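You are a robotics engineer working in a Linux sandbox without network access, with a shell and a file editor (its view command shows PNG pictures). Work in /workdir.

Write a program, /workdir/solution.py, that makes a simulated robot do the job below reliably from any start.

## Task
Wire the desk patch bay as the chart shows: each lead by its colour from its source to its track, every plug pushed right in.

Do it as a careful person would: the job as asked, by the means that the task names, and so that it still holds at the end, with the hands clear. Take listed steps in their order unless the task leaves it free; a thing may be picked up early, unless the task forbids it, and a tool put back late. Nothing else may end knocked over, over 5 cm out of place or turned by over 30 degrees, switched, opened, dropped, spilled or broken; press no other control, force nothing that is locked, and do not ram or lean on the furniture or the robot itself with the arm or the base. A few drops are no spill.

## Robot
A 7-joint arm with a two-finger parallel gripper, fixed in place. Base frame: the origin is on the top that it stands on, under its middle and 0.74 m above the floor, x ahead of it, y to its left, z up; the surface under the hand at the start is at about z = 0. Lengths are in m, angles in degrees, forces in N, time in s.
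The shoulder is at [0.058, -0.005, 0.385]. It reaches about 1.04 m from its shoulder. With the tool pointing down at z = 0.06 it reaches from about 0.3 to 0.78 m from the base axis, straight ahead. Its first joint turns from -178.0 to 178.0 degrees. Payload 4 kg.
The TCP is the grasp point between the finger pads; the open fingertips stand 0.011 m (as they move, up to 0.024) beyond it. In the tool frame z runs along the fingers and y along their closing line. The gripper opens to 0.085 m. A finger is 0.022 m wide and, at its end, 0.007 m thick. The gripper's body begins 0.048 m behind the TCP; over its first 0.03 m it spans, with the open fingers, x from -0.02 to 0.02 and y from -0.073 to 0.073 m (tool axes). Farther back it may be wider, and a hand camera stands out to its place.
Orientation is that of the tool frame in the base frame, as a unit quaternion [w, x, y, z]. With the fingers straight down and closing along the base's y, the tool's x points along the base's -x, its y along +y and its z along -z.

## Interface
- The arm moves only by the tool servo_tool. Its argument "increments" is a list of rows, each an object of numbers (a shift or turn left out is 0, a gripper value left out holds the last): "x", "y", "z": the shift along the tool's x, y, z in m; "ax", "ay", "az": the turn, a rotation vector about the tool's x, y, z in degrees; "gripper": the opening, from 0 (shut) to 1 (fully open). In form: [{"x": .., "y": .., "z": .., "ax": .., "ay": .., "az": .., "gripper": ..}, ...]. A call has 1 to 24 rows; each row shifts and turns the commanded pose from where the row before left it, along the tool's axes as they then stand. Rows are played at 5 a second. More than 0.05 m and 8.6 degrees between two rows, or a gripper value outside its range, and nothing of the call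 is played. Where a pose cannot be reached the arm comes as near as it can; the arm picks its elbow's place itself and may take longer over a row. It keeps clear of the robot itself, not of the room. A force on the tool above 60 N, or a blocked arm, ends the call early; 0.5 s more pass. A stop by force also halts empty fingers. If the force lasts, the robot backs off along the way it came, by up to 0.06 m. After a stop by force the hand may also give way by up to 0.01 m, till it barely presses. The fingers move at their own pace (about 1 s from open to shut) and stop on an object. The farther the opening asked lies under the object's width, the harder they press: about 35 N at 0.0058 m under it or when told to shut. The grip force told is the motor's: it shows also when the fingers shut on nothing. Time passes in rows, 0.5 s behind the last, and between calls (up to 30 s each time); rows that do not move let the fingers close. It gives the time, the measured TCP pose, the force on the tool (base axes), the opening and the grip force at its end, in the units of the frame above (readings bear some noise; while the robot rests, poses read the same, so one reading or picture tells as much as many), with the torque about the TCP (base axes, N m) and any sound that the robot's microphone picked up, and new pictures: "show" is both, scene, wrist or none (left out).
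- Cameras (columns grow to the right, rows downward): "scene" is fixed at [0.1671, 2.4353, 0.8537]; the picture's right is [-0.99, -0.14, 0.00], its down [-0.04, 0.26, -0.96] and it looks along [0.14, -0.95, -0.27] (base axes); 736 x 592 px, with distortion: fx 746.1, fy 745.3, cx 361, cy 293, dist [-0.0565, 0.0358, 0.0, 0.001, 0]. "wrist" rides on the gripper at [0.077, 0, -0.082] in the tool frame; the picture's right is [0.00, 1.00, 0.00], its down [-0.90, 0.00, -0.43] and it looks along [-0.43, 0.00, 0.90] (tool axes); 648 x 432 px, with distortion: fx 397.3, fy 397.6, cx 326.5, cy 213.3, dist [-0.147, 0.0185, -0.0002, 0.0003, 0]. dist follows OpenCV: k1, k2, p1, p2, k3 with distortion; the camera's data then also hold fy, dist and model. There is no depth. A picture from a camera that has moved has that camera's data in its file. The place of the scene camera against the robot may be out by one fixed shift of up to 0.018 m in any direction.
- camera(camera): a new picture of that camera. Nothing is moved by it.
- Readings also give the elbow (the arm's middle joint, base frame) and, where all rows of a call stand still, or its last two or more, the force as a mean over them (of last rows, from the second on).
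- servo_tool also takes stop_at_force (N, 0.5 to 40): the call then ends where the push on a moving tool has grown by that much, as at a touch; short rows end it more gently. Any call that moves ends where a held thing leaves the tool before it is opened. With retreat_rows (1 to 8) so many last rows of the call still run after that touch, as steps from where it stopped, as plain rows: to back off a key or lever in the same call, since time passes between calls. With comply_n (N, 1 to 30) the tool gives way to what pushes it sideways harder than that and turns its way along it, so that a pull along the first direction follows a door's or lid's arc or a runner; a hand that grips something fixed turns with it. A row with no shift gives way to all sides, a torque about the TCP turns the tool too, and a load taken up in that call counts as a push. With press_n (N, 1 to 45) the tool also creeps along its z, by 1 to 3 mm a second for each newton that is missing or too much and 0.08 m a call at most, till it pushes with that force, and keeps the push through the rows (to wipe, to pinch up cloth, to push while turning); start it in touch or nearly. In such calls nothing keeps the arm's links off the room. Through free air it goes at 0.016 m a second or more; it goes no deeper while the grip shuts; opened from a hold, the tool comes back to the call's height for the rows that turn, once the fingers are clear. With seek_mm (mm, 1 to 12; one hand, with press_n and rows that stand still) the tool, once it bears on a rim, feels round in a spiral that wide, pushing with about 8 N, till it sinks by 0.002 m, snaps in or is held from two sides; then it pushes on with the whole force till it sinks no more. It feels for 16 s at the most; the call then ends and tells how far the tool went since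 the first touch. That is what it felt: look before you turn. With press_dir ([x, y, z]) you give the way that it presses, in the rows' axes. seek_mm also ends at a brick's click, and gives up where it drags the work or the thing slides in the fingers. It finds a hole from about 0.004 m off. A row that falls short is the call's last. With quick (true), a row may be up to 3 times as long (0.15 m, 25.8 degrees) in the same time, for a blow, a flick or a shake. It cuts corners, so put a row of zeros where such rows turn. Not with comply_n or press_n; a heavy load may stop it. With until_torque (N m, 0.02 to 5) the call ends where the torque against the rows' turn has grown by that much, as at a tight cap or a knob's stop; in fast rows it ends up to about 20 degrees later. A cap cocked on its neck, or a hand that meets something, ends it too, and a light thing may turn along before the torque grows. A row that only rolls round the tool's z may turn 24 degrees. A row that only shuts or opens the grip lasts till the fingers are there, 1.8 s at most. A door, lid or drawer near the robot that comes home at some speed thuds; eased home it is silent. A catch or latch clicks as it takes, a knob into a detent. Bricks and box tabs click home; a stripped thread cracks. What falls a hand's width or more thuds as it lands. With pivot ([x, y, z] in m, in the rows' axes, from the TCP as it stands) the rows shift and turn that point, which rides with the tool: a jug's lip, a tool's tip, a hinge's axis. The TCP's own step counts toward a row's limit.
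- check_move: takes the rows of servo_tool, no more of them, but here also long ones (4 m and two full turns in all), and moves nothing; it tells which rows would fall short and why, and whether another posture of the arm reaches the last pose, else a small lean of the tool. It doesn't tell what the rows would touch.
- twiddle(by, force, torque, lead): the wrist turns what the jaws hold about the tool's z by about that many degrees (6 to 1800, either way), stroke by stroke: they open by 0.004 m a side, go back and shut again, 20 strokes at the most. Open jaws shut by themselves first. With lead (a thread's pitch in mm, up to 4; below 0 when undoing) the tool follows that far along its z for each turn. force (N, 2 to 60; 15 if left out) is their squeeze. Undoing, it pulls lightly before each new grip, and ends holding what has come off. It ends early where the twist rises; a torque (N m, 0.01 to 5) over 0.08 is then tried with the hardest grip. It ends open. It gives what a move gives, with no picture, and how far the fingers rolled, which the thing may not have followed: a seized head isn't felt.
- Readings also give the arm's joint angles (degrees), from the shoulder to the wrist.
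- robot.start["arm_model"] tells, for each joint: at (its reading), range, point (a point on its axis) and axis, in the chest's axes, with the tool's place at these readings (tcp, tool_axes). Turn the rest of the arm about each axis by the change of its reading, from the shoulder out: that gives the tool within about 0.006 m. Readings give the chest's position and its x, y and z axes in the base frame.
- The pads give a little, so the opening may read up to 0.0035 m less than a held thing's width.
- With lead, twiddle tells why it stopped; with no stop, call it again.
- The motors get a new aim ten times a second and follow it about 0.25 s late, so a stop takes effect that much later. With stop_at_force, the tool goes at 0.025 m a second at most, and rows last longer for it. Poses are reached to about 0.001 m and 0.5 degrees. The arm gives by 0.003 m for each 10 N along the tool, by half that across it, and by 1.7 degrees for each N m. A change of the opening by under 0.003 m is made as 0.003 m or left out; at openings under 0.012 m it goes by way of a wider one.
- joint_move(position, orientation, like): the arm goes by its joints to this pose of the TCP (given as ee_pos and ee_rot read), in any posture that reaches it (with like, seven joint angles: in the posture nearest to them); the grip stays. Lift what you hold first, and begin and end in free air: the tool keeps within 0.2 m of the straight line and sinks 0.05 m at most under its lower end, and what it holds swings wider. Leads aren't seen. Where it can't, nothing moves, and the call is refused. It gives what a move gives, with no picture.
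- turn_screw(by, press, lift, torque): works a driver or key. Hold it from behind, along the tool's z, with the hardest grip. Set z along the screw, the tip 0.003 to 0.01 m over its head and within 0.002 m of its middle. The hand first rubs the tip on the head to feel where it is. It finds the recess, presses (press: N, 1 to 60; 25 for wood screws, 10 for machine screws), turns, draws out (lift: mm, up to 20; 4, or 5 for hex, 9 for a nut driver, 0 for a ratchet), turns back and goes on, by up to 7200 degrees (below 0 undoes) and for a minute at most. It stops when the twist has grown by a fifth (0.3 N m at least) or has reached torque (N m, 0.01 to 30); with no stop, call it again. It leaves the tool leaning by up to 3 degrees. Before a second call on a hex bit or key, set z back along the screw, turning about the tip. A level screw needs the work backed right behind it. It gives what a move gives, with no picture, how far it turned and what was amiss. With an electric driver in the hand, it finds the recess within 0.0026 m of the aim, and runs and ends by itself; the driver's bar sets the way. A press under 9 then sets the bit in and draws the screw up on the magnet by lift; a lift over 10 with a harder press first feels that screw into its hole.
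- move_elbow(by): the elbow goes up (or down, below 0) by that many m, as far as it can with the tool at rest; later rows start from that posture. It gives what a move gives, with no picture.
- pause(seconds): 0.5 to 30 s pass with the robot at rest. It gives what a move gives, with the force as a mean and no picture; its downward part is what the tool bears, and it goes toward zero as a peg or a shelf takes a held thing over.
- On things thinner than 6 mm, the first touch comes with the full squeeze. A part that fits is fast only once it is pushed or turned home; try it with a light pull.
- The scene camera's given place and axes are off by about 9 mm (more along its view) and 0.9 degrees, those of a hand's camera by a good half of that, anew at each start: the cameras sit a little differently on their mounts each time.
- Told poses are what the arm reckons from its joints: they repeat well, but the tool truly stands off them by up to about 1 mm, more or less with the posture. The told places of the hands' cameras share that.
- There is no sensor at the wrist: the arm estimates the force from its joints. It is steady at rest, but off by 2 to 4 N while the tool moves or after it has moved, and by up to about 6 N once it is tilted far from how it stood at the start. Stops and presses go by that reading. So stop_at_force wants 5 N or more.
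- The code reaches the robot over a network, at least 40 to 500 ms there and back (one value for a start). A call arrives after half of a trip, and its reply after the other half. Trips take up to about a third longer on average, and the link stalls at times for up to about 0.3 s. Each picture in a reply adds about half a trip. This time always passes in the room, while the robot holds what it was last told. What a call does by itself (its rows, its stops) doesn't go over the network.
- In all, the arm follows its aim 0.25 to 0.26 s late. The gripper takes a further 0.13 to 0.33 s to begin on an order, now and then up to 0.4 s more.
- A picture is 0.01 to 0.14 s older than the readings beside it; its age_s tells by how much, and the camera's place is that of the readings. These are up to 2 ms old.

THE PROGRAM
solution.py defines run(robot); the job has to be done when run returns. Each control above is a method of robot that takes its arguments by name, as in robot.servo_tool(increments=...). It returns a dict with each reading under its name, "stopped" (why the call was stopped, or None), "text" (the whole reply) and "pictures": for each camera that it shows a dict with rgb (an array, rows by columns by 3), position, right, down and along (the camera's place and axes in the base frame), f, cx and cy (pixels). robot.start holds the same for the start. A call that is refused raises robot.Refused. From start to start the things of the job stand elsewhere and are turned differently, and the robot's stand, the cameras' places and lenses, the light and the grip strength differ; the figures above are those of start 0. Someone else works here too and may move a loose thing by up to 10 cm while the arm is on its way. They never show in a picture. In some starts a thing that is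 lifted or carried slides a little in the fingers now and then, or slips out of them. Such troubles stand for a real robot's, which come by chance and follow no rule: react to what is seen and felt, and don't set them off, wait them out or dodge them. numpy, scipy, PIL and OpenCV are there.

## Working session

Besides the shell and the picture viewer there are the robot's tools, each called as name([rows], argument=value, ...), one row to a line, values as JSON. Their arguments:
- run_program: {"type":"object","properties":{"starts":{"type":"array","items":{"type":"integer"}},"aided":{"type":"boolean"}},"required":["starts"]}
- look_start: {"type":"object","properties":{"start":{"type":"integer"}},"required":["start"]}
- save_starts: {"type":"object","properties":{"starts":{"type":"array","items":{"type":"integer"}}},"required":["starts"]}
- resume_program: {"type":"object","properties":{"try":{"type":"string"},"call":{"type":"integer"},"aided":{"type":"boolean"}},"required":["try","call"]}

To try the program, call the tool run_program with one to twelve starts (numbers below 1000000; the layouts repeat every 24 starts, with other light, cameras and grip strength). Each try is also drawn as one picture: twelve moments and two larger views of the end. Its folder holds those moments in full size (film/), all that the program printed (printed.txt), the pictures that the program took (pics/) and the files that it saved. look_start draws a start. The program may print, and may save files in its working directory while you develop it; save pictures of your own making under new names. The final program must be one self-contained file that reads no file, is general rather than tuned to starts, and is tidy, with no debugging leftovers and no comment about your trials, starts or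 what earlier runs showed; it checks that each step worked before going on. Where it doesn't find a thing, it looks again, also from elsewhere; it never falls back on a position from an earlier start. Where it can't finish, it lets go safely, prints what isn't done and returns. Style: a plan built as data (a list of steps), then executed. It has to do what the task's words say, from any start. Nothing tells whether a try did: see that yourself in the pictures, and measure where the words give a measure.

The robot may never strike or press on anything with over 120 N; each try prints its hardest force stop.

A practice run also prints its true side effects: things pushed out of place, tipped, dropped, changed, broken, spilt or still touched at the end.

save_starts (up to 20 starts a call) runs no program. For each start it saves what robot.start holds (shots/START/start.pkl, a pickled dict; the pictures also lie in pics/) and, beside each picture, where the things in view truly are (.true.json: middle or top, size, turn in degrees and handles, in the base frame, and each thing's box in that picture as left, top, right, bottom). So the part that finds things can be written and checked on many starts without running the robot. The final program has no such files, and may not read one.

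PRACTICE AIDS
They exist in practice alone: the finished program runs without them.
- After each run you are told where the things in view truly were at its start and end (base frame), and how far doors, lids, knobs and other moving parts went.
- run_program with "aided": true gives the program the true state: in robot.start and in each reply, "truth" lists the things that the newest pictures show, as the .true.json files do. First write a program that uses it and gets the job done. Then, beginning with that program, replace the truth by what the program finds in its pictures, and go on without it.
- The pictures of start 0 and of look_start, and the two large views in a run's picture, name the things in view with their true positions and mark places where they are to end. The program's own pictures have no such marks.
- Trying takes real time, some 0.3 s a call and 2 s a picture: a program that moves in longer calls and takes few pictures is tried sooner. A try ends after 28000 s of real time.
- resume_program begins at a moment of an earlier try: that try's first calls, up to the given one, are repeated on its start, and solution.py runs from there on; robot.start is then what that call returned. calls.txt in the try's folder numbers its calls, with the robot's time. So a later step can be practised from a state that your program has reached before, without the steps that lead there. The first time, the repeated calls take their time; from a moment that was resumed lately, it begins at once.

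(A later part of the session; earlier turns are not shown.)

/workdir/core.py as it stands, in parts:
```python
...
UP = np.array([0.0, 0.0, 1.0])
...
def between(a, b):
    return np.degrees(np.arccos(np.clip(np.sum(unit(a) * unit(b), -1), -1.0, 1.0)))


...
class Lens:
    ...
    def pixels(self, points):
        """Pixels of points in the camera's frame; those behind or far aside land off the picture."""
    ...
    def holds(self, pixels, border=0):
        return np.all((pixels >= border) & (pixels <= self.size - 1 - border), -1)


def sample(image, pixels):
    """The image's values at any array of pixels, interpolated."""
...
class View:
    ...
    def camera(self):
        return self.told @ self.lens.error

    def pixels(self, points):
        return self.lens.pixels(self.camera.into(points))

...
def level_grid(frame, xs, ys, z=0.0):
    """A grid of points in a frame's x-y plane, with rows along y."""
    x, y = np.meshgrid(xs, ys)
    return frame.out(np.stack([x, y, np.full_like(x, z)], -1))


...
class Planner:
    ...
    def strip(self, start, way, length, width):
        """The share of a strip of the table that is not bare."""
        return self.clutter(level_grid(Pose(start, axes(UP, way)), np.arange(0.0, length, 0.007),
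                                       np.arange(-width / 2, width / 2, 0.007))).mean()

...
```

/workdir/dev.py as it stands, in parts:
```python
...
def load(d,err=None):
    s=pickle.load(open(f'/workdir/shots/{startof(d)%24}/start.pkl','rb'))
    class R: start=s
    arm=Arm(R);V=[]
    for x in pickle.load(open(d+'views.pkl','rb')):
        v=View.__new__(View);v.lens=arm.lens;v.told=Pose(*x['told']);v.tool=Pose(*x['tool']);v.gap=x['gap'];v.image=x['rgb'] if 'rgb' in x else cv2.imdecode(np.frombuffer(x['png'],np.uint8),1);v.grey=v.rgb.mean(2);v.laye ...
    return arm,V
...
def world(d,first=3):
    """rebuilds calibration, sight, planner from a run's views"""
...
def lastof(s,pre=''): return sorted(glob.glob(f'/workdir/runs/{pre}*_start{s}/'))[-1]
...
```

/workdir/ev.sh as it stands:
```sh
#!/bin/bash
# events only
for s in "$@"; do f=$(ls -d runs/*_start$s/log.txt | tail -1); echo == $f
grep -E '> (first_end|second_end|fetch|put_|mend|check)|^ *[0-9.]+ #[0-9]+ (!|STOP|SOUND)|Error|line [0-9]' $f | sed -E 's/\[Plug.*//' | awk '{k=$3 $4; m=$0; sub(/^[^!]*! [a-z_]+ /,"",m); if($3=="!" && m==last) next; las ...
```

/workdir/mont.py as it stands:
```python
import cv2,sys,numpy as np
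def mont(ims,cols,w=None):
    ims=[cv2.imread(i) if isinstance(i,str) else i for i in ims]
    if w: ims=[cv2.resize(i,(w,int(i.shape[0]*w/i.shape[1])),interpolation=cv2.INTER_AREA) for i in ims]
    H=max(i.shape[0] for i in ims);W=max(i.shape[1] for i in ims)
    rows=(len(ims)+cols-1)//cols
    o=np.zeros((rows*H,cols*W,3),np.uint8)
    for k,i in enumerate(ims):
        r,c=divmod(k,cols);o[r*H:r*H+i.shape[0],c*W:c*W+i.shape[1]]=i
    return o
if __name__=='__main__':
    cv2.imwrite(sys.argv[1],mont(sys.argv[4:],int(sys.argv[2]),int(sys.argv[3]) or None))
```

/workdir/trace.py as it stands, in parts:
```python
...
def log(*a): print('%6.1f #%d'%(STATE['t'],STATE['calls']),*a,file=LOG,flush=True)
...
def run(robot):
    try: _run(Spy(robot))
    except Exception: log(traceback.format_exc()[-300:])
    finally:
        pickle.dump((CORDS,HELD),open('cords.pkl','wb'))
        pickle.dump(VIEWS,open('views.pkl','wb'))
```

run_program(starts=[0,1,2,4,5,7,8,10], aided=true)

```text
start 0: the program ran to its end; ended at 1990 s after 1021 calls; force stops 0; side effects: none; picture: runs/022_start0/film.png
truly, at the start (base frame, m): red patch lead middle [0.79, -0.105, 0.003]; red plug middle [0.743, 0.003, 0.006], turned -146.0 degrees; red plug middle [0.706, -0.022, 0.006], turned -146.0 degrees; yellow patch lead middle [0.29, -0.167, 0.003]; yellow plug middle [0.307, -0.051, 0.006], turned -154.0 degrees; yellow plug middle [0.266, -0.07, 0.006], turned -154.0 degrees; green patch lead middle [0.95, -0.222, 0.003]; green plug middle [0.931, -0.106, 0.006], turned -160.0 degrees; green plug middle [0.889, -0.121, 0.006], turned -160.0 degrees; blue patch lead middle [0.184, -0.148, 0.003]; blue plug middle [0.18, -0.03, 0.006], turned -167.0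 degrees; blue plug middle [0.136, -0.041, 0.006], turned -167.0 degrees; white patch lead middle [0.134, -0.256, 0.004]; white plug middle [0.173, -0.145, 0.007], turned 171.0 degrees; white plug middle [0.13, -0.137, 0.006], turned 171.0 degrees; orange patch lead middle [0.654, -0.148, 0.003]
truly, at the end (base frame, m): red patch lead middle [0.496, -0.105, 0.085]; red plug middle [0.599, -0.13, 0.011], turned -14.0 degrees; red plug middle [0.504, -0.178, 0.052], turned -9.0 degrees; yellow patch lead middle [0.54, -0.201, 0.145]; yellow plug middle [0.6, -0.178, 0.052], turned -127.0 degrees; yellow plug middle [0.552, -0.242, 0.052], turned 101.0 degrees; green patch lead middle [0.455, -0.129, 0.105]; green plug middle [0.408, -0.178, 0.052], turned 9.0 degrees; green plug middle [0.503, -0.234, 0.052], turned 26.0 degrees; blue patch lead middle [0.512, -0.203, 0.162]; blue plug middle [0.552, -0.178, 0.052], turned -70.0 degrees; blue plug middle [0.456, -0.242, 0.052], turned 58.0 degrees; orange patch lead middle [0.374, -0.159, 0.08]; orange plug middle [0.424, -0.075, 0.016], turned -8.0 degrees; orange plug middle [0.456, -0.178, 0.052], turned -1.0 degrees

start 1: the program ran to its end; ended at 515 s after 283 calls; force stops 0; side effects: none; picture: runs/022_start1/film.png
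truly, at the start (base frame, m): red patch lead middle [0.409, 0.105, 0.003]; red plug middle [0.307, 0.046, 0.006], turned -49.0 degrees; red plug middle [0.336, 0.012, 0.006], turned -49.0 degrees; yellow patch lead middle [0.679, -0.316, 0.003]; yellow plug middle [0.565, -0.319, 0.006], turned -44.0 degrees; yellow plug middle [0.598, -0.35, 0.006], turned -44.0 degrees; green patch lead middle [0.368, 0.213, 0.003]; green plug middle [0.252, 0.19, 0.006], turned -67.0 degrees; green plug middle [0.269, 0.148, 0.006], turned -68.0 degrees; blue patch lead middle [0.818, -0.509, 0.003]; blue plug middle [0.701, -0.523, 0.006], turned -73.0 degrees; blue plug middle [0.714, -0.565, 0.006], turned -73.0 degrees; white patch lead middle [0.932, -0.267, 0.003]; white plug middle [0.824, -0.314, 0.006], turned -55.0 degrees; white plug middle [0.849, -0.351, 0.006], turned -55.0 degrees; orange patch lead middle [0.384, -0.049, 0.003]
truly, at the end (base frame, m): red patch lead middle [0.409, 0.105, 0.003]; red plug middle [0.307, 0.046, 0.006], turned -49.0 degrees; red plug middle [0.336, 0.012, 0.006], turned -49.0 degrees; yellow patch lead middle [0.392, -0.037, 0.096]; yellow plug middle [0.479, -0.086, 0.052], turned 135.0 degrees; yellow plug middle [0.328, -0.091, 0.016], turned 127.0 degrees; green patch lead middle [0.368, 0.213, 0.003]; green plug middle [0.252, 0.19, 0.006], turned -67.0 degrees; green plug middle [0.269, 0.148, 0.006], turned -68.0 degrees; blue patch lead middle [0.818, -0.509, 0.003]; blue plug middle [0.701, -0.523, 0.006], turned -73.0 degrees; blue plug middle [0.714, -0.565, 0.006], turned -73.0 degrees; white patch lead middle [0.574, -0.272, 0.113]; white plug middle [0.557, -0.36, 0.018], turned -46.0 degrees; white plug middle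 [0.649, -0.256, 0.052], turned -26.0 degrees; orange patch lead middle [0.384, -0.049, 0.003]

start 2: the program ran to its end; ended at 1291 s after 692 calls; force stops 0; side effects: none; picture: runs/022_start2/film.png
truly, at the start (base frame, m): red patch lead middle [0.39, 0.154, 0.005]; red plug middle [0.272, 0.158, 0.006], turned -81.0 degrees; red plug middle [0.278, 0.119, 0.007], turned -81.0 degrees; yellow patch lead middle [0.688, -0.288, 0.003]; yellow plug middle [0.57, -0.287, 0.006], turned -80.0 degrees; yellow plug middle [0.578, -0.331, 0.006], turned -80.0 degrees; green patch lead middle [0.334, 0.239, 0.003]; green plug middle [0.216, 0.246, 0.006], turned -82.0 degrees; green plug middle [0.222, 0.202, 0.006], turned -82.0 degrees; blue patch lead middle [0.803, -0.395, 0.003]; blue plug middle [0.698, -0.45, 0.006], turned -52.0 degrees; blue plug middle [0.726, -0.485, 0.006], turned -52.0 degrees; white patch lead middle [0.802, -0.229, 0.004]; white plug middle [0.71, -0.301, 0.008], turned -39.0 degrees; white plug middle [0.74, -0.331, 0.006], turned -42.0 degrees; orange patch lead middle [0.384, 0.116, 0.003]
truly, at the end (base frame, m): red patch lead middle [0.419, -0.155, 0.055]; red plug middle [0.477, -0.084, 0.052], turned 57.0 degrees; red plug middle [0.293, -0.269, 0.007], turned 41.0 degrees; yellow patch lead middle [0.416, -0.088, 0.081]; yellow plug middle [0.309, -0.12, 0.008], turned 147.0 degrees; yellow plug middle [0.409, -0.016, 0.052], turned 135.0 degrees; green patch lead middle [0.475, -0.163, 0.073]; green plug middle [0.544, -0.151, 0.052], turned 145.0 degrees; green plug middle [0.548, -0.241, 0.007], turned 127.0 degrees; blue patch lead middle [0.413, -0.137, 0.088]; blue plug middle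 [0.286, -0.141, 0.009], turned 85.0 degrees; blue plug middle [0.442, -0.05, 0.052], turned -44.0 degrees; white patch lead middle [0.527, -0.228, 0.145]; white plug middle [0.527, -0.217, 0.031], turned -16.0 degrees; white plug middle [0.578, -0.185, 0.052], turned -35.0 degrees; orange patch lead middle [0.471, -0.186, 0.071]

start 4: the program ran to its end; ended at 1192 s after 615 calls; force stops 0; side effects: none; picture: runs/022_start4/film.png
truly, at the start (base frame, m): red patch lead middle [0.755, 0.265, 0.003]; red plug middle [0.718, 0.378, 0.006], turned -150.0 degrees; red plug middle [0.679, 0.356, 0.006], turned -151.0 degrees; yellow patch lead middle [0.349, 0.032, 0.025]; yellow plug middle [0.27, 0.112, 0.006], turned -124.0 degrees; yellow plug middle [0.246, 0.074, 0.007], turned -124.0 degrees; green patch lead middle [0.902, 0.33, 0.003]; green plug middle [0.831, 0.424, 0.006], turned -131.0 degrees; green plug middle [0.801, 0.391, 0.006], turned -131.0 degrees; blue plug middle [0.233, -0.284, 0.006], turned -120.0 degrees; white patch lead middle [0.424, -0.178, 0.003]; white plug middle [0.317, -0.129, 0.006], turned -103.0 degrees; orange patch lead middle [0.513, 0.189, 0.024]; orange plug middle [0.552, 0.293, 0.007], turned -166.0 degrees; orange plug middle [0.508, 0.28, 0.007], turned -162.0 degrees
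truly, at the end (base frame, m): red patch lead middle [0.505, 0.208, 0.123]; red plug middle [0.518, 0.125, 0.052], turned 45.0 degrees; red plug middle [0.44, 0.276, 0.018], turned 52.0 degrees; yellow patch lead middle [0.671, 0.168, 0.082]; yellow plug middle [0.689, 0.278, 0.008], turned 174.0 degrees; yellow plug middle [0.585, 0.192, 0.052], turned -94.0 degrees; green patch lead middle [0.405, 0.14, 0.1]; green plug middle [0.45, 0.057, 0.052], turned -134.0 degrees; green plug middle [0.283, 0.14, 0.012], turned 96.0 degrees; blue patch lead middle [0.472, 0.174, 0.093]; blue plug middle [0.456, 0.282, 0.01], turned 24.0 degrees; blue plug middle [0.551, 0.159, 0.052], turned 26.0 degrees; white patch lead middle [0.344, 0.092, 0.081]; white plug middle [0.211, 0.048, 0.009], turned -70.0 degrees; white plug middle [0.415, 0.023, 0.052], turned 51.0 degrees; orange patch lead middle [0.398, 0.079, 0.08]

start 5: the program ran to its end; ended at 1438 s after 718 calls; force stops 0; side effects: none; picture: runs/022_start5/film.png
truly, at the start (base frame, m): red patch lead middle [0.822, 0.286, 0.005]; red plug middle [0.775, 0.397, 0.007], turned -147.0 degrees; red plug middle [0.726, 0.356, 0.006], turned -138.0 degrees; yellow patch lead middle [0.322, -0.034, 0.003]; yellow plug middle [0.314, 0.084, 0.006], turned -165.0 degrees; yellow plug middle [0.27, 0.072, 0.006], turned -165.0 degrees; green patch lead middle [0.788, 0.384, 0.003]; green plug middle [0.711, 0.474, 0.006], turned -128.0 degrees; green plug middle [0.683, 0.439, 0.006], turned -129.0 degrees; blue patch lead middle [0.325, -0.198, 0.003]; white patch lead middle [0.464, -0.183, 0.003]; white plug middle [0.365, -0.118, 0.006], turned -112.0 degrees; white plug middle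 [0.348, -0.16, 0.006], turned -112.0 degrees; orange patch lead middle [0.673, 0.267, 0.005]; orange plug middle [0.62, 0.318, 0.007], turned -170.0 degrees; orange plug middle [0.575, 0.317, 0.007], turned -167.0 degrees
truly, at the end (base frame, m): red patch lead middle [0.58, 0.23, 0.112]; red plug middle [0.553, 0.16, 0.052], turned 44.0 degrees; red plug middle [0.529, 0.309, 0.013], turned 27.0 degrees; yellow patch lead middle [0.669, 0.293, 0.114]; yellow plug middle [0.621, 0.228, 0.052], turned 5.0 degrees; yellow plug middle [0.64, 0.384, 0.016], turned 6.0 degrees; green patch lead middle [0.472, 0.171, 0.122]; green plug middle [0.485, 0.092, 0.052], turned 35.0 degrees; green plug middle [0.385, 0.208, 0.022], turned 49.0 degrees; blue patch lead middle [0.508, 0.186, 0.106]; blue plug middle [0.475, 0.275, 0.013], turned 34.0 degrees; blue plug middle [0.587, 0.194, 0.052], turned 35.0 degrees; white patch lead middle [0.4, 0.14, 0.068]; white plug middle [0.259, 0.123, 0.008], turned -79.0 degrees; white plug middle [0.451, 0.058, 0.052], turned 44.0 degrees; orange patch lead middle [0.394, 0.114, 0.02]

start 7: the program ran to its end; ended at 1835 s after 1049 calls; force stops 0; side effects: none; picture: runs/022_start7/film.png
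truly, at the start (base frame, m): red patch lead middle [0.625, 0.416, 0.003]; red plug middle [0.57, 0.52, 0.006], turned -141.0 degrees; red plug middle [0.535, 0.492, 0.006], turned -141.0 degrees; yellow patch lead middle [0.299, 0.085, 0.003]; yellow plug middle [0.22, 0.174, 0.006], turned -125.0 degrees; green patch lead middle [0.801, 0.389, 0.003]; green plug middle [0.754, 0.498, 0.006], turned -145.0 degrees; green plug middle [0.717, 0.472, 0.006], turned -145.0 degrees; white plug middle [0.277, -0.004, 0.007], turned -141.0 degrees; orange patch lead middle [0.645, 0.317, 0.003]; orange plug middle [0.581, 0.406, 0.006], turned -146.0 degrees; orange plug middle [0.544, 0.381, 0.006], turned -146.0 degrees
truly, at the end (base frame, m): red patch lead middle [0.408, 0.244, 0.088]; red plug middle [0.475, 0.312, 0.011], turned 25.0 degrees; red plug middle [0.482, 0.231, 0.052], turned 45.0 degrees; yellow patch lead middle [0.54, 0.258, 0.153]; yellow plug middle [0.561, 0.219, 0.052], turned -159.0 degrees; yellow plug middle [0.55, 0.298, 0.052], turned 35.0 degrees; green patch lead middle [0.414, 0.228, 0.15]; green plug middle [0.414, 0.163, 0.052], turned 44.0 degrees; green plug middle [0.399, 0.272, 0.032], turned 50.0 degrees; blue patch lead middle [0.449, 0.257, 0.081]; blue plug middle [0.518, 0.333, 0.008], turned 66.0 degrees; blue plug middle [0.516, 0.265, 0.052], turned 46.0 degrees; white patch lead middle [0.36, 0.175, 0.137]; white plug middle [0.381, 0.129, 0.052], turned -134.0 degrees; white plug middle [0.366, 0.213, 0.032], turned -69.0 degrees; orange patch lead middle [0.38, 0.229, 0.082]

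start 8: the program ran to its end; ended at 290 s after 159 calls; force stops 0; side effects: none; picture: runs/022_start8/film.png
truly, at the start (base frame, m): red patch lead middle [0.713, 0.306, 0.003]; yellow patch lead middle [0.434, -0.222, 0.003]; yellow plug middle [0.362, -0.129, 0.007], turned -131.0 degrees; yellow plug middle [0.333, -0.162, 0.006], turned -132.0 degrees; green patch lead middle [0.905, 0.274, 0.003]; white patch lead middle [0.283, -0.065, 0.003]; orange patch lead middle [0.568, 0.224, 0.003]
truly, at the end (base frame, m): red patch lead middle [0.713, 0.306, 0.003]; yellow patch lead middle [0.434, -0.222, 0.003]; yellow plug middle [0.362, -0.129, 0.007], turned -131.0 degrees; yellow plug middle [0.333, -0.162, 0.006], turned -132.0 degrees; green patch lead middle [0.905, 0.274, 0.003]; blue plug middle [0.156, -0.165, 0.006], turned -130.0 degrees; white patch lead middle [0.283, -0.065, 0.003]; white plug middle [0.19, 0.009, 0.006], turned -117.0 degrees; white plug middle [0.17, -0.031, 0.006], turned -117.0 degrees; orange patch lead middle [0.568, 0.224, 0.003]; orange plug middle [0.472, 0.281, 0.006], turned -121.0 degrees; orange plug middle [0.449, 0.243, 0.006], turned -121.0 degrees

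start 10: the program ran to its end; ended at 450 s after 253 calls; force stops 0; side effects: none; picture: runs/022_start10/film.png
truly, at the start (base frame, m): red patch lead middle [0.128, 0.365, 0.006]; red plug middle [0.131, 0.245, 0.007], turned 10.0 degrees; red plug middle [0.172, 0.257, 0.006], turned 12.0 degrees; yellow patch lead middle [0.719, 0.197, 0.003]; yellow plug middle [0.654, 0.098, 0.006], turned -22.0 degrees; yellow plug middle [0.696, 0.082, 0.006], turned -22.0 degrees; green patch lead middle [0.087, 0.395, 0.003]; green plug middle [0.05, 0.284, 0.006], turned -29.0 degrees; blue patch lead middle [0.851, 0.184, 0.003]; blue plug middle [0.847, 0.065, 0.006], turned 13.0 degrees; blue plug middle [0.89, 0.075, 0.006], turned 13.0 degrees; white patch lead middle [0.792, 0.276, 0.003]; white plug middle [0.768, 0.161, 0.006], turned 0.0 degrees; white plug middle [0.813, 0.16, 0.006], turned 0.0 degrees; orange patch lead middle [0.292, 0.191, 0.003]; orange plug middle [0.304, 0.081, 0.006], turned 5.0 degrees
truly, at the end (base frame, m): red patch lead middle [0.128, 0.365, 0.006]; red plug middle [0.131, 0.245, 0.007], turned 10.0 degrees; red plug middle [0.172, 0.257, 0.006], turned 12.0 degrees; yellow patch lead middle [0.4, 0.154, 0.105]; yellow plug middle [0.35, 0.228, 0.052], turned -140.0 degrees; yellow plug middle [0.313, 0.076, 0.019], turned -54.0 degrees; green patch lead middle [0.087, 0.395, 0.003]; green plug middle [0.05, 0.284, 0.006], turned -29.0 degrees; blue patch lead middle [0.85, 0.184, 0.003]; blue plug middle [0.847, 0.065, 0.007], turned 13.0 degrees; blue plug middle [0.89, 0.075, 0.007], turned 12.0 degrees; white patch lead middle [0.635, 0.091, 0.003]; white plug middle [0.521, -0.048,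 0.007], turned -37.0 degrees; white plug middle [0.806, 0.143, 0.007], turned 106.0 degrees; orange patch lead middle [0.292, 0.191, 0.003]; orange plug middle [0.304, 0.081, 0.007], turned 5.0 degrees
```

```bash
cd /workdir; W=120 ./ev.sh 8 10 1 2 4 | grep -v -E 'STOP stopped in row [0-9]+: (the force on|it sank)|put_down'
```

```text
== runs/022_start8/log.txt
 117.4 #74 > first_end orange 
 164.6 #87 > fetch orange 
 164.6 #87 ! fetch the orange lead can't be reached
 175.2 #91 > first_end orange 
 175.2 #91 ! find no loose orange plug was found
 181.8 #95 > first_end orange 
 181.8 #95 ! find no loose orange plug was found
 188.5 #99 > first_end yellow 
 188.5 #99 ! find no loose yellow plug was found
 195.4 #103 > first_end yellow 
 195.4 #103 ! find no loose yellow plug was found
 202.0 #107 > first_end yellow 
 202.0 #107 ! find no loose yellow plug was found
 208.5 #111 > first_end blue 
 208.5 #111 ! find no loose blue plug was found
 215.1 #115 > first_end blue 
 215.1 #115 ! find no loose blue plug was found
 221.9 #119 > first_end blue 
 221.9 #119 ! find no loose blue plug was found
 228.7 #123 > first_end red 
 228.7 #123 ! find no loose red plug was found
 235.6 #127 > first_end red 
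 235.6 #127 ! find no loose red plug was found
 242.7 #131 > first_end red 
 242.7 #131 ! find no loose red plug was found
 249.6 #135 > first_end green 
 249.6 #135 ! find no loose green plug was found
 256.0 #139 > first_end green 
 256.0 #139 ! find no loose green plug was found
 262.6 #143 > first_end green 
 262.6 #143 ! find no loose green plug was found
 269.2 #147 > first_end white 
 269.2 #147 ! find no loose white plug was found
 276.0 #151 > first_end white 
 276.0 #151 ! find no loose white plug was found
 282.7 #155 > first_end white 
 282.7 #155 ! find no loose white plug was found
== runs/022_start10/log.txt
  60.5 #38 > first_end yellow 
 180.0 #107 > first_end white 
 190.5 #116 > fetch white 
 216.1 #130 ! checked the white lead is not where it was
 221.4 #134 > first_end white 
 235.2 #143 > fetch white 
 320.0 #185 > fetch white 
 320.0 #185 ! fetch the white lead can't be reached
 332.6 #189 > first_end white 
 332.6 #189 ! find no loose white plug was found
 340.2 #193 > first_end green 
 340.2 #193 ! find no loose green plug was found
 347.7 #197 > first_end green 
 347.7 #197 ! find no loose green plug was found
 355.1 #201 > first_end green 
 355.1 #201 ! find no loose green plug was found
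 362.5 #205 > first_end orange 
 362.5 #205 ! find no loose orange plug was found
 370.0 #209 > first_end orange 
 370.0 #209 ! find no loose orange plug was found
 377.6 #213 > first_end orange 
 377.6 #213 ! find no loose orange plug was found
 384.9 #217 > first_end red 
 384.9 #217 ! find no loose red plug was found
 392.3 #221 > first_end red 
 392.3 #221 ! find no loose red plug was found
 399.8 #225 > first_end red 
 399.8 #225 ! find no loose red plug was found
 407.5 #229 > first_end blue 
 407.5 #229 ! find no loose blue plug was found
 415.0 #233 > first_end blue 
 415.0 #233 ! find no loose blue plug was found
 422.2 #237 > first_end blue 
 422.2 #237 ! find no loose blue plug was found
 429.4 #241 > second_end yellow 
 429.4 #241 ! find no loose yellow plug was found
 436.3 #245 > second_end yellow 
 436.3 #245 ! find no loose yellow plug was found
 443.3 #249 > second_end yellow 
 443.3 #249 ! find no loose yellow plug was found
== runs/022_start1/log.txt
  57.7 #37 > first_end yellow 
 157.0 #92 > first_end white 
 170.9 #101 > fetch white 
 334.2 #198 > first_end green 
 361.6 #211 > fetch green 
 361.6 #211 ! fetch the green lead can't be reached
 379.8 #215 > first_end green 
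 379.8 #215 ! find no loose green plug was found
 388.2 #219 > first_end green 
 388.2 #219 ! find no loose green plug was found
 396.2 #223 > first_end orange 
 396.2 #223 ! find no loose orange plug was found
 404.0 #227 > first_end orange 
 404.0 #227 ! find no loose orange plug was found
 411.5 #231 > first_end orange 
 411.5 #231 ! find no loose orange plug was found
 419.2 #235 > first_end red 
 419.2 #235 ! find no loose red plug was found
 427.0 #239 > first_end red 
 427.0 #239 ! find no loose red plug was found
 434.7 #243 > first_end red 
 434.7 #243 ! find no loose red plug was found
 442.6 #247 > first_end blue 
 442.6 #247 ! find no loose blue plug was found
 450.5 #251 > first_end blue 
 450.5 #251 ! find no loose blue plug was found
 458.5 #255 > first_end blue 
 458.5 #255 ! find no loose blue plug was found
 466.9 #259 > second_end white 
 466.9 #259 ! find no loose white plug was found
 474.9 #263 > second_end white 
 474.9 #263 ! find no loose white plug was found
 483.4 #267 > second_end white 
 483.4 #267 ! find no loose white plug was found
 491.3 #271 > second_end yellow 
 491.3 #271 ! find no loose yellow plug was found
 499.2 #275 > second_end yellow 
 499.2 #275 ! find no loose yellow plug was found
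 507.0 #279 > second_end yellow 
 507.0 #279 ! find no loose yellow plug was found
== runs/022_start2/log.txt
  64.7 #41 > first_end yellow 
  91.9 #50 > fetch yellow 
 222.6 #125 STOP stopped in row 2: the held thing left the tool; the commanded pose is  [0.4176, -0.008, 0.1006] [1.3, 0
 245.6 #143 > first_end white 
 259.5 #152 > fetch white 
 407.8 #239 > first_end green 
 525.5 #310 > first_end orange 
 615.8 #364 > first_end red 
 742.1 #431 > first_end blue 
 764.8 #442 > fetch blue 
 944.1 #527 > second_end orange 
 976.9 #542 ! straighten the second orange plug can't be reached
 982.7 #546 > second_end orange 
 992.3 #552 ! straighten the second orange plug can't be reached
 998.0 #556 > second_end orange 
1035.9 #577 ! take the fingers shut to 4.0 mm
1041.1 #581 > second_end white 
1140.9 #632 ! straighten the second white plug can't be reached
1149.5 #636 > second_end white 
1149.5 #636 ! find no loose white plug was found
1159.8 #640 > second_end white 
1159.8 #640 ! find no loose white plug was found
1169.9 #644 > second_end blue 
1169.9 #644 ! find no loose blue plug was found
1179.9 #648 > second_end blue 
1179.9 #648 ! find no loose blue plug was found
1190.3 #652 > second_end blue 
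1190.3 #652 ! find no loose blue plug was found
1200.4 #656 > second_end green 
1200.4 #656 ! find no loose green plug was found
1210.2 #660 > second_end green 
1210.2 #660 ! find no loose green plug was found
1220.0 #664 > second_end green 
1220.0 #664 ! find no loose green plug was found
1230.3 #668 > second_end yellow 
1230.3 #668 ! find no loose yellow plug was found
1240.3 #672 > second_end yellow 
1240.3 #672 ! find no loose yellow plug was found
1250.1 #676 > second_end yellow 
1250.1 #676 ! find no loose yellow plug was found
1260.2 #680 > second_end red 
1260.2 #680 ! find no loose red plug was found
1270.1 #684 > second_end red 
1270.1 #684 ! find no loose red plug was found
1280.3 #688 > second_end red 
1280.3 #688 ! find no loose red plug was found
== runs/022_start4/log.txt
  67.2 #39 > first_end orange 
 171.3 #95 > first_end yellow 
 276.8 #154 > first_end blue 
 393.9 #223 > first_end red 
 434.2 #243 ! first_end there is no way to track 3
 470.3 #255 > first_end red 
 483.6 #264 > fetch red 
 663.4 #361 > first_end green 
 701.2 #376 > fetch green 
 921.6 #476 > first_end white 
1059.3 #543 > second_end red 
1059.3 #543 ! find no loose red plug was found
1070.0 #547 > second_end red 
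1070.0 #547 ! find no loose red plug was found
1077.2 #551 > second_end red 
1077.2 #551 ! find no loose red plug was found
1084.4 #555 > second_end yellow 
1084.4 #555 ! find no loose yellow plug was found
1091.9 #559 > second_end yellow 
1091.9 #559 ! find no loose yellow plug was found
1099.2 #563 > second_end yellow 
1099.2 #563 ! find no loose yellow plug was found
1106.2 #567 > second_end green 
1106.2 #567 ! find no loose green plug was found
1113.4 #571 > second_end green 
1113.4 #571 ! find no loose green plug was found
1120.5 #575 > second_end green 
1120.5 #575 ! find no loose green plug was found
1127.9 #579 > second_end blue 
1127.9 #579 ! find no loose blue plug was found
1134.9 #583 > second_end blue 
1134.9 #583 ! find no loose blue plug was found
1142.0 #587 > second_end blue 
1142.0 #587 ! find no loose blue plug was found
1149.0 #591 > second_end white 
1149.0 #591 ! find no loose white plug was found
1155.9 #595 > second_end white 
1155.9 #595 ! find no loose white plug was found
1163.3 #599 > second_end white 
1163.3 #599 ! find no loose white plug was found
1170.4 #603 > second_end orange 
1170.4 #603 ! find no loose orange plug was found
1177.4 #607 > second_end orange 
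1177.4 #607 ! find no loose orange plug was found
1184.5 #611 > second_end orange 
1184.5 #611 ! find no loose orange plug was found
```

```bash
cd /workdir; cat > ev.sh <<'E'
#!/bin/bash
# one line per step: failures only
for s in "$@"; do f=$(ls -d runs/*_start$s/log.txt | tail -1); echo == $f
python3 - $f <<'P'
import sys,re
out=[];last=None
for l in open(sys.argv[1]):
    m=re.match(r' *([\d.]+) #(\d+) (.*)',l)
    if not m:
        if 'Error' in l or 'line' in l: out.append('\n'+l.strip()[:150])
        continue
    n,t=m[2],m[3]
    if re.match(r'> (first_end|second_end|mend)',t): w=t.split();out.append('\n#%s %s %s:'%(n,w[1][0:3],w[2]))
    elif re.match(r'> (fetch|straighten|nudge|pull|sweep|clear)',t): out.append(' '+t.split()[1])
    elif t[0]=='!':
        msg=t.split(' ',2)[2][:70]
        out.append(' [#%s %s]'%(n,msg))
    elif t.startswith('STOP') and 'force on the tool changed' in t: out.append(' seek')
    elif t.startswith('STOP') and 'it sank' not in t: out.append(' STOP#%s(%s)'%(n,t.split(':',1)[1][1:30]))
    elif t.startswith('SOUND'): out.append(' '+t[:40])
    elif t.startswith('proud'): out.append(' p'+t.split()[1])
seen=set()
for line in ''.join(out).split('\n'):
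    k=re.sub(r'#\d+|red|yellow|green|blue|white|orange','',line)
    if '[' in k and k in seen: continue
    seen.add(k)
    if line: print(line)
P
done
E
./ev.sh 0 5 7; sed -n '/#74 > first_end/,/#91 > first/p' runs/022_start8/log.txt | cut -c1-200 | head -40; grep -B12 -m1 '#543 > second' runs/022_start4/log.txt | cut -c1-200
```

```text
== runs/022_start0/log.txt
#44 fir orange: seek STOP#77(the arm was blocked (forearm ) STOP#79(the arm was blocked (forearm ) STOP#81(the arm was blocked (forearm ) p8.6 p0.2
#110 fir yellow: seek p0.0
#165 fir blue: seek p10.0 p0.0
#234 fir red: fetch fetch p-0.2
#377 fir green: fetch p0.0
#472 fir white: [#489 the fingers came down on something] STOP#491(the held thing left the tool;)
#493 fir white: fetch fetch [#567 the white lead can't be reached]
#571 fir white: [#594 the white lead is not where it was]
#598 sec red: straighten straighten [#633 the second red plug can't be reached]
#637 sec red: straighten [#646 the second red plug can't be reached]
#679 sec yellow: p1.2 p0.0
#742 sec green: straighten seek p28.2 p28.4 p29.4 p28.0 [#831 the plug did not go home]
#835 sec blue: p0.6
#890 sec orange: straighten [#913 the fingers came down on something]
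#917 sec orange: straighten straighten [#982 the second orange plug can't be gripped]
#986 sec orange: straighten [#1017 the fingers came down on something] STOP#1018(the held thing left the tool;) STOP#1019(the held thing left the tool;)
== runs/022_start5/log.txt
#40 fir orange: fetch seek p21.0 p3.8 p3.8 STOP#150(the held thing left the tool;) p2.4 [#152 the plug did not go home]
#156 fir yellow: p0.2
#214 fir blue: p0.4
#269 fir red: fetch seek p1.6 p0.4
#392 fir green: fetch seek p19.2 p0.2
#511 fir white: p0.4
#574 sec red: straighten [#600 the second red plug can't be reached]
#604 sec red: [#604 no loose red plug was found]
#656 sec white: [#667 the white lead is not where it was]
#671 sec orange: straighten [#691 the orange lead is not where it was]
== runs/022_start7/log.txt
#50 fir red: p2.2 p0.2
#118 fir orange: fetch seek seek p20.8 p0.6
#254 fir yellow: seek p-0.4
#366 fir blue: seek p11.0 p0.2
#442 fir green: fetch p2.0 p0.2
#573 fir white: [#599 there is no way to track 6]
#615 fir white: seek p0.2
#669 sec red: straighten straighten [#700 the second red plug can't be reached]
#704 sec red: straighten [#710 the second red plug can't be reached]
#724 sec yellow: [#742 the fingers shut to 9.9 mm]
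#746 sec yellow: p-0.4
#808 sec green: straighten [#821 the fingers came down on something]
#868 sec blue: straighten [#889 the fingers shut to 0.0 mm]
#923 sec white: [#995 no loose white plug was found]
 117.4 #74 > first_end orange 
 139.0 #77 view 22 [0.39 0.17 0.55]
 142.7 #80 view 23 [0.48 0.25 0.37]
 142.7 #80 plugs orange ['Plug([0.4829 0.2741 0.0085] [-0.85  0.52 -0.11] 0.84)err [ 0.7 -0.6  1.2] tilt 83/90', 'Plug([0.4596 0.2358 0.0084] [-0.86  0.5  -0.1 ] 0.84)err [ 0.3 -1.1  1.2] tilt 84/90']
 145.6 #83 view 24 [0.6  0.18 0.27]
 145.6 #83 plugs orange ['Plug([0.4597 0.2359 0.0107] [-0.86  0.51 -0.  ] 0.91)err [ 0.4 -0.9  4.7] tilt 89/90', 'Plug([0.4826 0.274  0.0105] [-0.86  0.52  0.03] 0.90)err [ 0.4 -0.8  4.8] tilt 91/90']
 145.6 #83 found orange [([-0.113, -0.151, -0.035], 14), ([-0.157, -0.161, -0.035], 14)]
 145.6 #83 rests [(0.2, -8), (0.7, -1), (0.7, -14), (2.5, 8), (2.4, -22), (6.6, 17), (6.6, -32)] 0.2s
 145.6 #83 > take orange Grip( a45 c1.1 Plug([0.4826 0.274  0.0105] [-0.86  0.52  0.03] 0.90)) [V23, V24] [Pose([0.496 0.266 0.086] z[-0.63  0.38 -0.68]), Pose([0.496 0.266 0.39 ] z[-0.  0. -1.]), Pos
 145.6 #84 check: would fall short: row 15, 16, 17, 18, 19, 20, 21, 22, 23 (row 15: joint 6, 7 at its end (1 is at the shoulder)
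 145.6 #85 check: would fall short: row 11, 12, 13, 14 (row 11: joint 6, 7 at its end (1 is at the shoulder); short by 0.008 m a
 164.6 #87 joint_move [-4.0, 62.2, -66.1, 39.6, -171.0, -114.5, -76.5]
 164.6 #87 travel failed Pose([0.516 0.254 0.086] z[-0.63  0.38 -0.68])
 164.6 #87 > take orange Grip( a50 c1.0 Plug([0.4826 0.274  0.0105] [-0.86  0.52  0.03] 0.90)) [V23, V24] [Pose([0.494 0.267 0.086] z[-0.57  0.34 -0.74]), Pose([0.494 0.267 0.39 ] z[ 0. -0. -1.]), Pos
 164.6 #87 travel failed Pose([0.512 0.256 0.089] z[-0.57  0.34 -0.74])
 164.6 #87 > take orange Grip( a55 c0.8 Plug([0.4826 0.274  0.0105] [-0.86  0.52  0.03] 0.90)) [V23, V24] [Pose([0.492 0.268 0.087] z[-0.51  0.31 -0.8 ]), Pose([0.492 0.268 0.39 ] z[-0.  0. -1.]), Pos
 164.6 #87 travel failed Pose([0.508 0.258 0.091] z[-0.51  0.31 -0.8 ])
 164.6 #87 > take orange Grip( a55 c0.8 Plug([0.4597 0.2359 0.0107] [-0.86  0.51 -0.  ] 0.91)) [V23, V24] [Pose([0.469 0.231 0.087] z[-0.49  0.29 -0.82]), Pose([0.469 0.231 0.39 ] z[ 0.  0. -1.]), Pos
 164.6 #87 travel failed Pose([0.483 0.222 0.092] z[-0.49  0.29 -0.82])
 164.6 #87 > take orange Grip( a45 c1.1 Plug([0.4826 0.274  0.0105] [-0.86  0.52  0.03] 0.90)) [V23, V24] [Pose([0.496 0.266 0.086] z[-0.63  0.38 -0.68])] 
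 164.6 #87 travel failed Pose([0.516 0.254 0.086] z[-0.63  0.38 -0.68])
 164.6 #87 > take orange Grip( a50 c1.0 Plug([0.4826 0.274  0.0105] [-0.86  0.52  0.03] 0.90)) [V23, V24] [Pose([0.494 0.267 0.086] z[-0.57  0.34 -0.74])] 
 164.6 #87 travel failed Pose([0.512 0.256 0.089] z[-0.57  0.34 -0.74])
 164.6 #87 > fetch orange [Plug([0.4597 0.2359 0.0107] [-0.86  0.51 -0.  ] 0.91), Plug([0.4826 0.274  0.0105] [-0.86  0.52  0.03] 0.90)] [V23, V24] [0, 3] 
 164.6 #87 travel failed Pose([0.49  0.155 0.367] z[ 0.32  0.53 -0.78])
 164.6 #87 travel failed Pose([0.598 0.08  0.367] z[ 0.01  0.62 -0.78])
 164.6 #87 travel failed Pose([0.548 0.199 0.408] z[ 0.35  0.45 -0.82])
 164.6 #87 travel failed Pose([0.649 0.17  0.42 ] z[-0.1   0.43 -0.9 ])
 164.6 #87 travel failed Pose([0.419 0.162 0.44 ] z[-0.3   0.21 -0.93])
 164.6 #87 travel failed Pose([0.406 0.173 0.442] z[-0.22  0.22 -0.95])
 164.6 #87 travel failed Pose([0.367 0.138 0.443] z[-0.22  0.22 -0.95])
 164.6 #87 travel failed Pose([0.447 0.024 0.402] z[-0.31  0.53 -0.79])
 164.6 #87 travel failed Pose([0.388 0.051 0.361] z[-0.54 -0.32 -0.78])
 164.6 #87 travel failed Pose([ 0.337 -0.037  0.416] z[-0.43 -0.13 -0.9 ])
 164.6 #87 travel failed Pose([0.367 0.032 0.38 ] z[-0.37 -0.22 -0.9 ])
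 164.6 #87 travel failed Pose([0.361 0.104 0.338] z[-0.4  -0.69 -0.61])
 164.6 #87 any grips 20 [Grip( a120 c0.0 Plug([0.4597 0.2359 0.0107] [-0.86  0.51 -0.  ] 0.91)), Grip( a120f c0.0 Plug([0.4597 0.2359 0.0107] [-0.86  0.51 -0.  ] 0.91)), Grip( a105 c0.0 Plug([0.4597 0
 164.6 #87 lanes 52 [[Pose([0.022 0.331 0.39 ] z[-0.5  -0.   -0.86]), Pose([0.352 0.331 0.03 ] z[-0.5  -0.   -0.86])]] 0.7s
 164.6 #87 > take orange Grip( a120 c0.0 Plug([0.4597 0.2359 0.0107] [-0.86  0.51 -0.  ] 0.91)) [V23, V24] [Pose([0.453 0.24  0.088] z[ 0.43 -0.26 -0.86]), Pose([0.453 0.24  0.39 ] z[-0. -0. -1.]), Po
 164.6 #87 travel failed Pose([0.44  0.248 0.094] z[ 0.43 -0.26 -0.86])
1059.3 #543 travel failed Pose([ 0.574 -0.029  0.309] z[-0.23  0.4  -0.89])
1059.3 #543 travel failed Pose([ 0.493 -0.05   0.309] z[-0.    0.46 -0.89])
1059.3 #543 travel failed Pose([0.576 0.063 0.343] z[-0.19  0.11 -0.98])
1059.3 #543 travel failed Pose([ 0.444 -0.087  0.272] z[ 0.3   0.67 -0.68])
1059.3 #543 travel failed Pose([ 0.574 -0.029  0.309] z[-0.23  0.4  -0.89])
1059.3 #543 travel failed Pose([ 0.493 -0.05   0.309] z[-0.    0.46 -0.89])
1059.3 #543 travel failed Pose([0.576 0.063 0.343] z[-0.19  0.11 -0.98])
1059.3 #543 travel failed Pose([ 0.444 -0.087  0.272] z[ 0.3   0.67 -0.68])
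1059.3 #543 travel failed Pose([ 0.574 -0.029  0.309] z[-0.23  0.4  -0.89])
1059.3 #543 travel failed Pose([ 0.493 -0.05   0.309] z[-0.    0.46 -0.89])
1059.3 #543 travel failed Pose([0.576 0.063 0.343] z[-0.19  0.11 -0.98])
1059.3 #543 travel failed Pose([ 0.444 -0.087  0.272] z[ 0.3   0.67 -0.68])
1059.3 #543 > second_end red 
```

View /workdir/runs/022_start0/film.png

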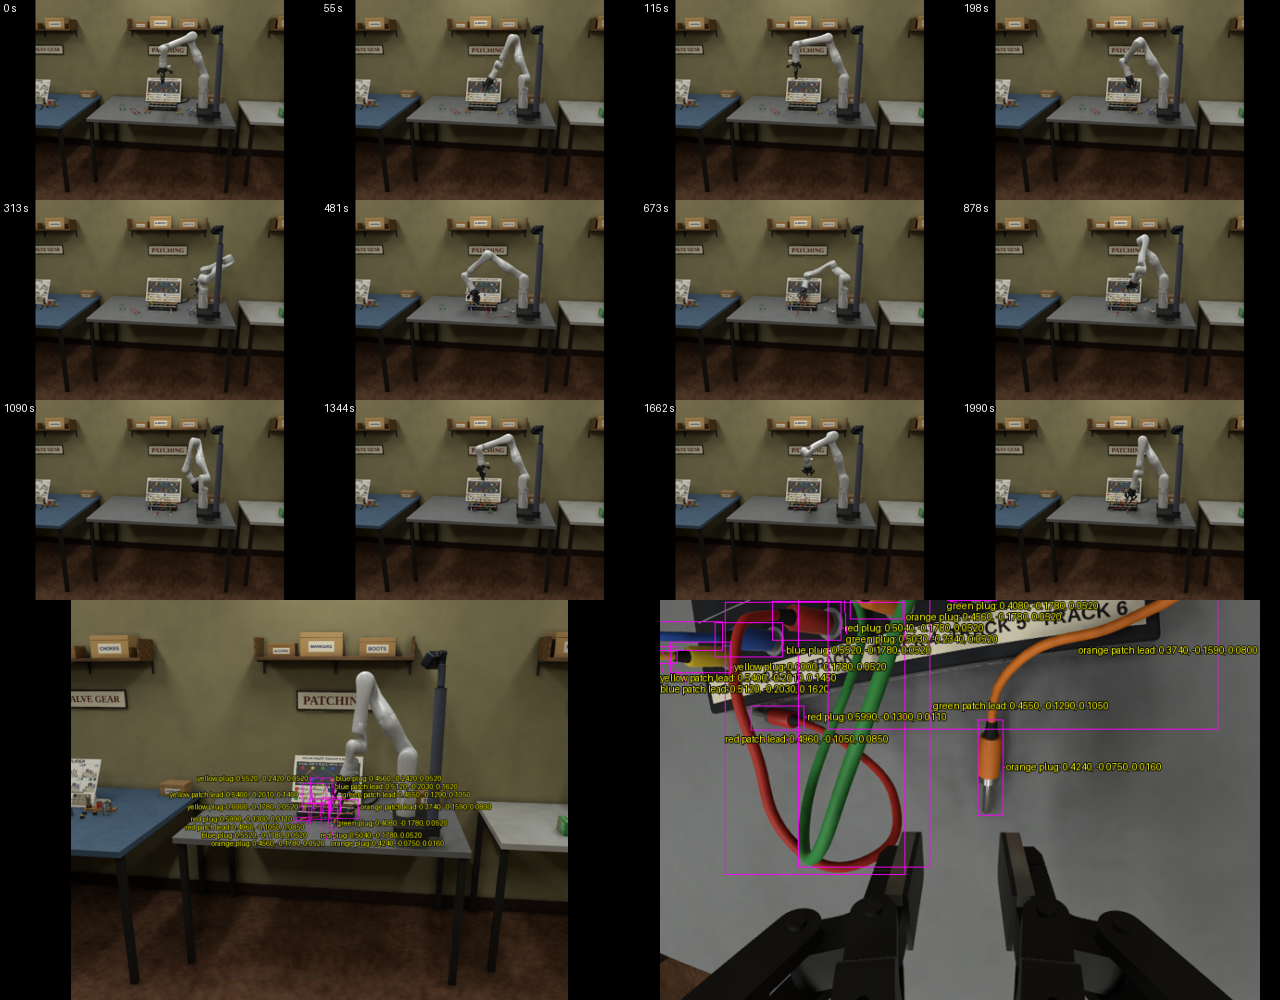

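```bash
cd /workdir; cat > t16.py <<'E'
from dev import *
import sys
def surveys(d):
    C,H=pickle.load(open(d+'cords.pkl','rb'))
    return list(dict.fromkeys(tuple(vs) for c,p,vs in C))
def topview(V,vs,bay,w=320,z=-0.02):
    c=bay.out((0,-0.08,0))
    g=level_grid(bay,np.linspace(-0.28,0.28,w),np.linspace(0.12,-0.32,int(w*44/56)),z)
    v=max((V[i] for i in vs),key=lambda v:v.lens.holds(v.pixels(g)).mean()-between(v.camera.p-c,UP)/100)
    return sample(v.image,v.pixels(g))[...,::-1].copy()
if __name__=='__main__':
  ims=[]
  for s in map(int,sys.argv[2:]):
    d=lastof(s,sys.argv[1]);arm,V,room,sight,pl=world(d)
    S=surveys(d)[:6];S=S[:2]+S[-2:] if len(S)>3 else (S*4)[:4]
    for vs in S:
        im=topview(V,vs,pl.bay);cv2.putText(im,'%d v%d'%(s,vs[0]),(5,15),0,.5,(255,255,255),1);ims.append(im)
    del V
  cv2.imwrite('v/a.png',mont(ims,4))
E
python3 t16.py 022 0 2 4 5 7
```

```text
Traceback (most recent call last):
  File "/workdir/t16.py", line 17, in <module>
    im=topview(V,vs,pl.bay);cv2.putText(im,'%d v%d'%(s,vs[0]),(5,15),0,.5,(255,255,255),1);ims.append(im)
  File "/workdir/t16.py", line 9, in topview
    v=max((V[i] for i in vs),key=lambda v:v.lens.holds(v.pixels(g)).mean()-between(v.camera.p-c,UP)/100)
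ValueError: max() iterable argument is empty
```

View /workdir/v/a.png

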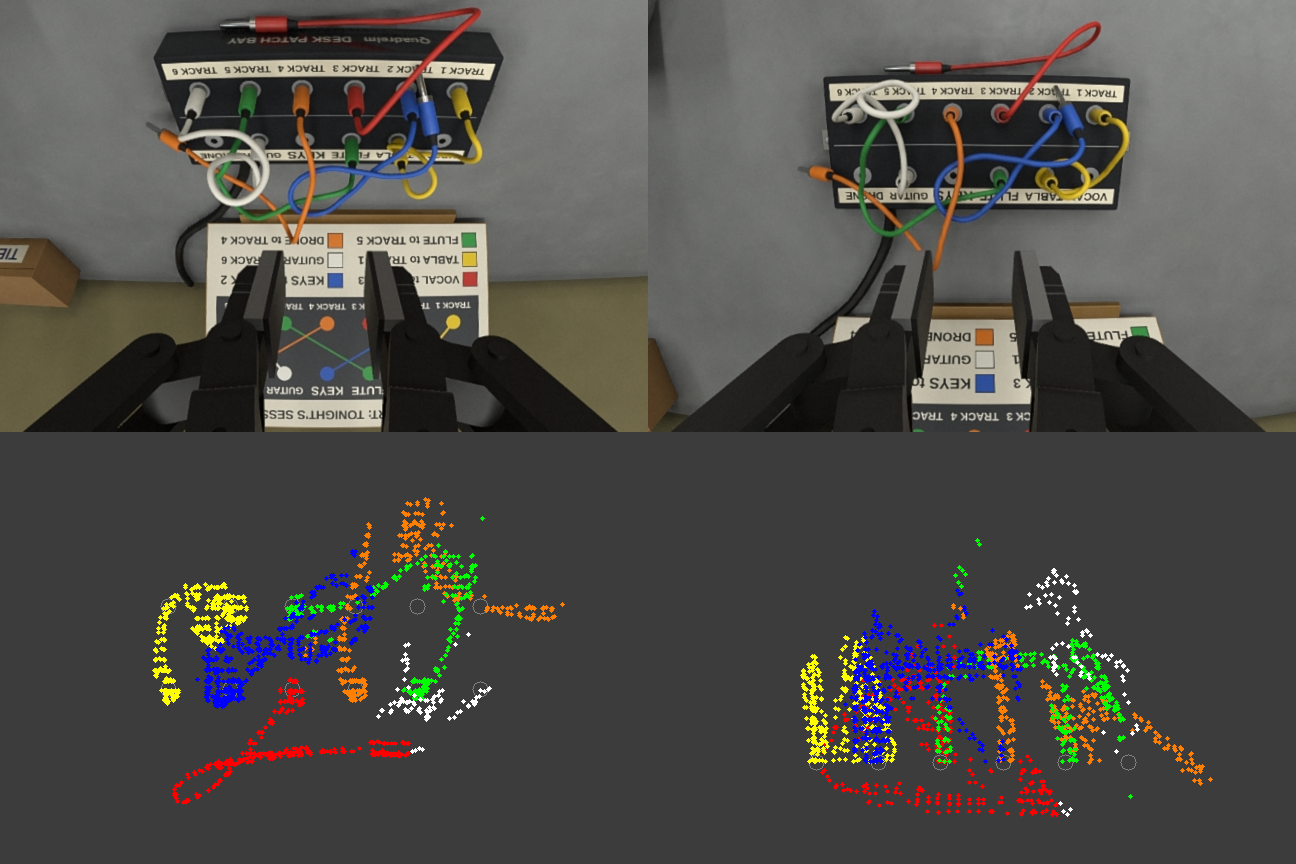

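```bash
cd /workdir; sed -i 's/for c,p,vs in C))/for c,p,vs in C if vs))/' t16.py; python3 t16.py 022 0 2 4 5 7 && echo ok
```

```text
ok
```

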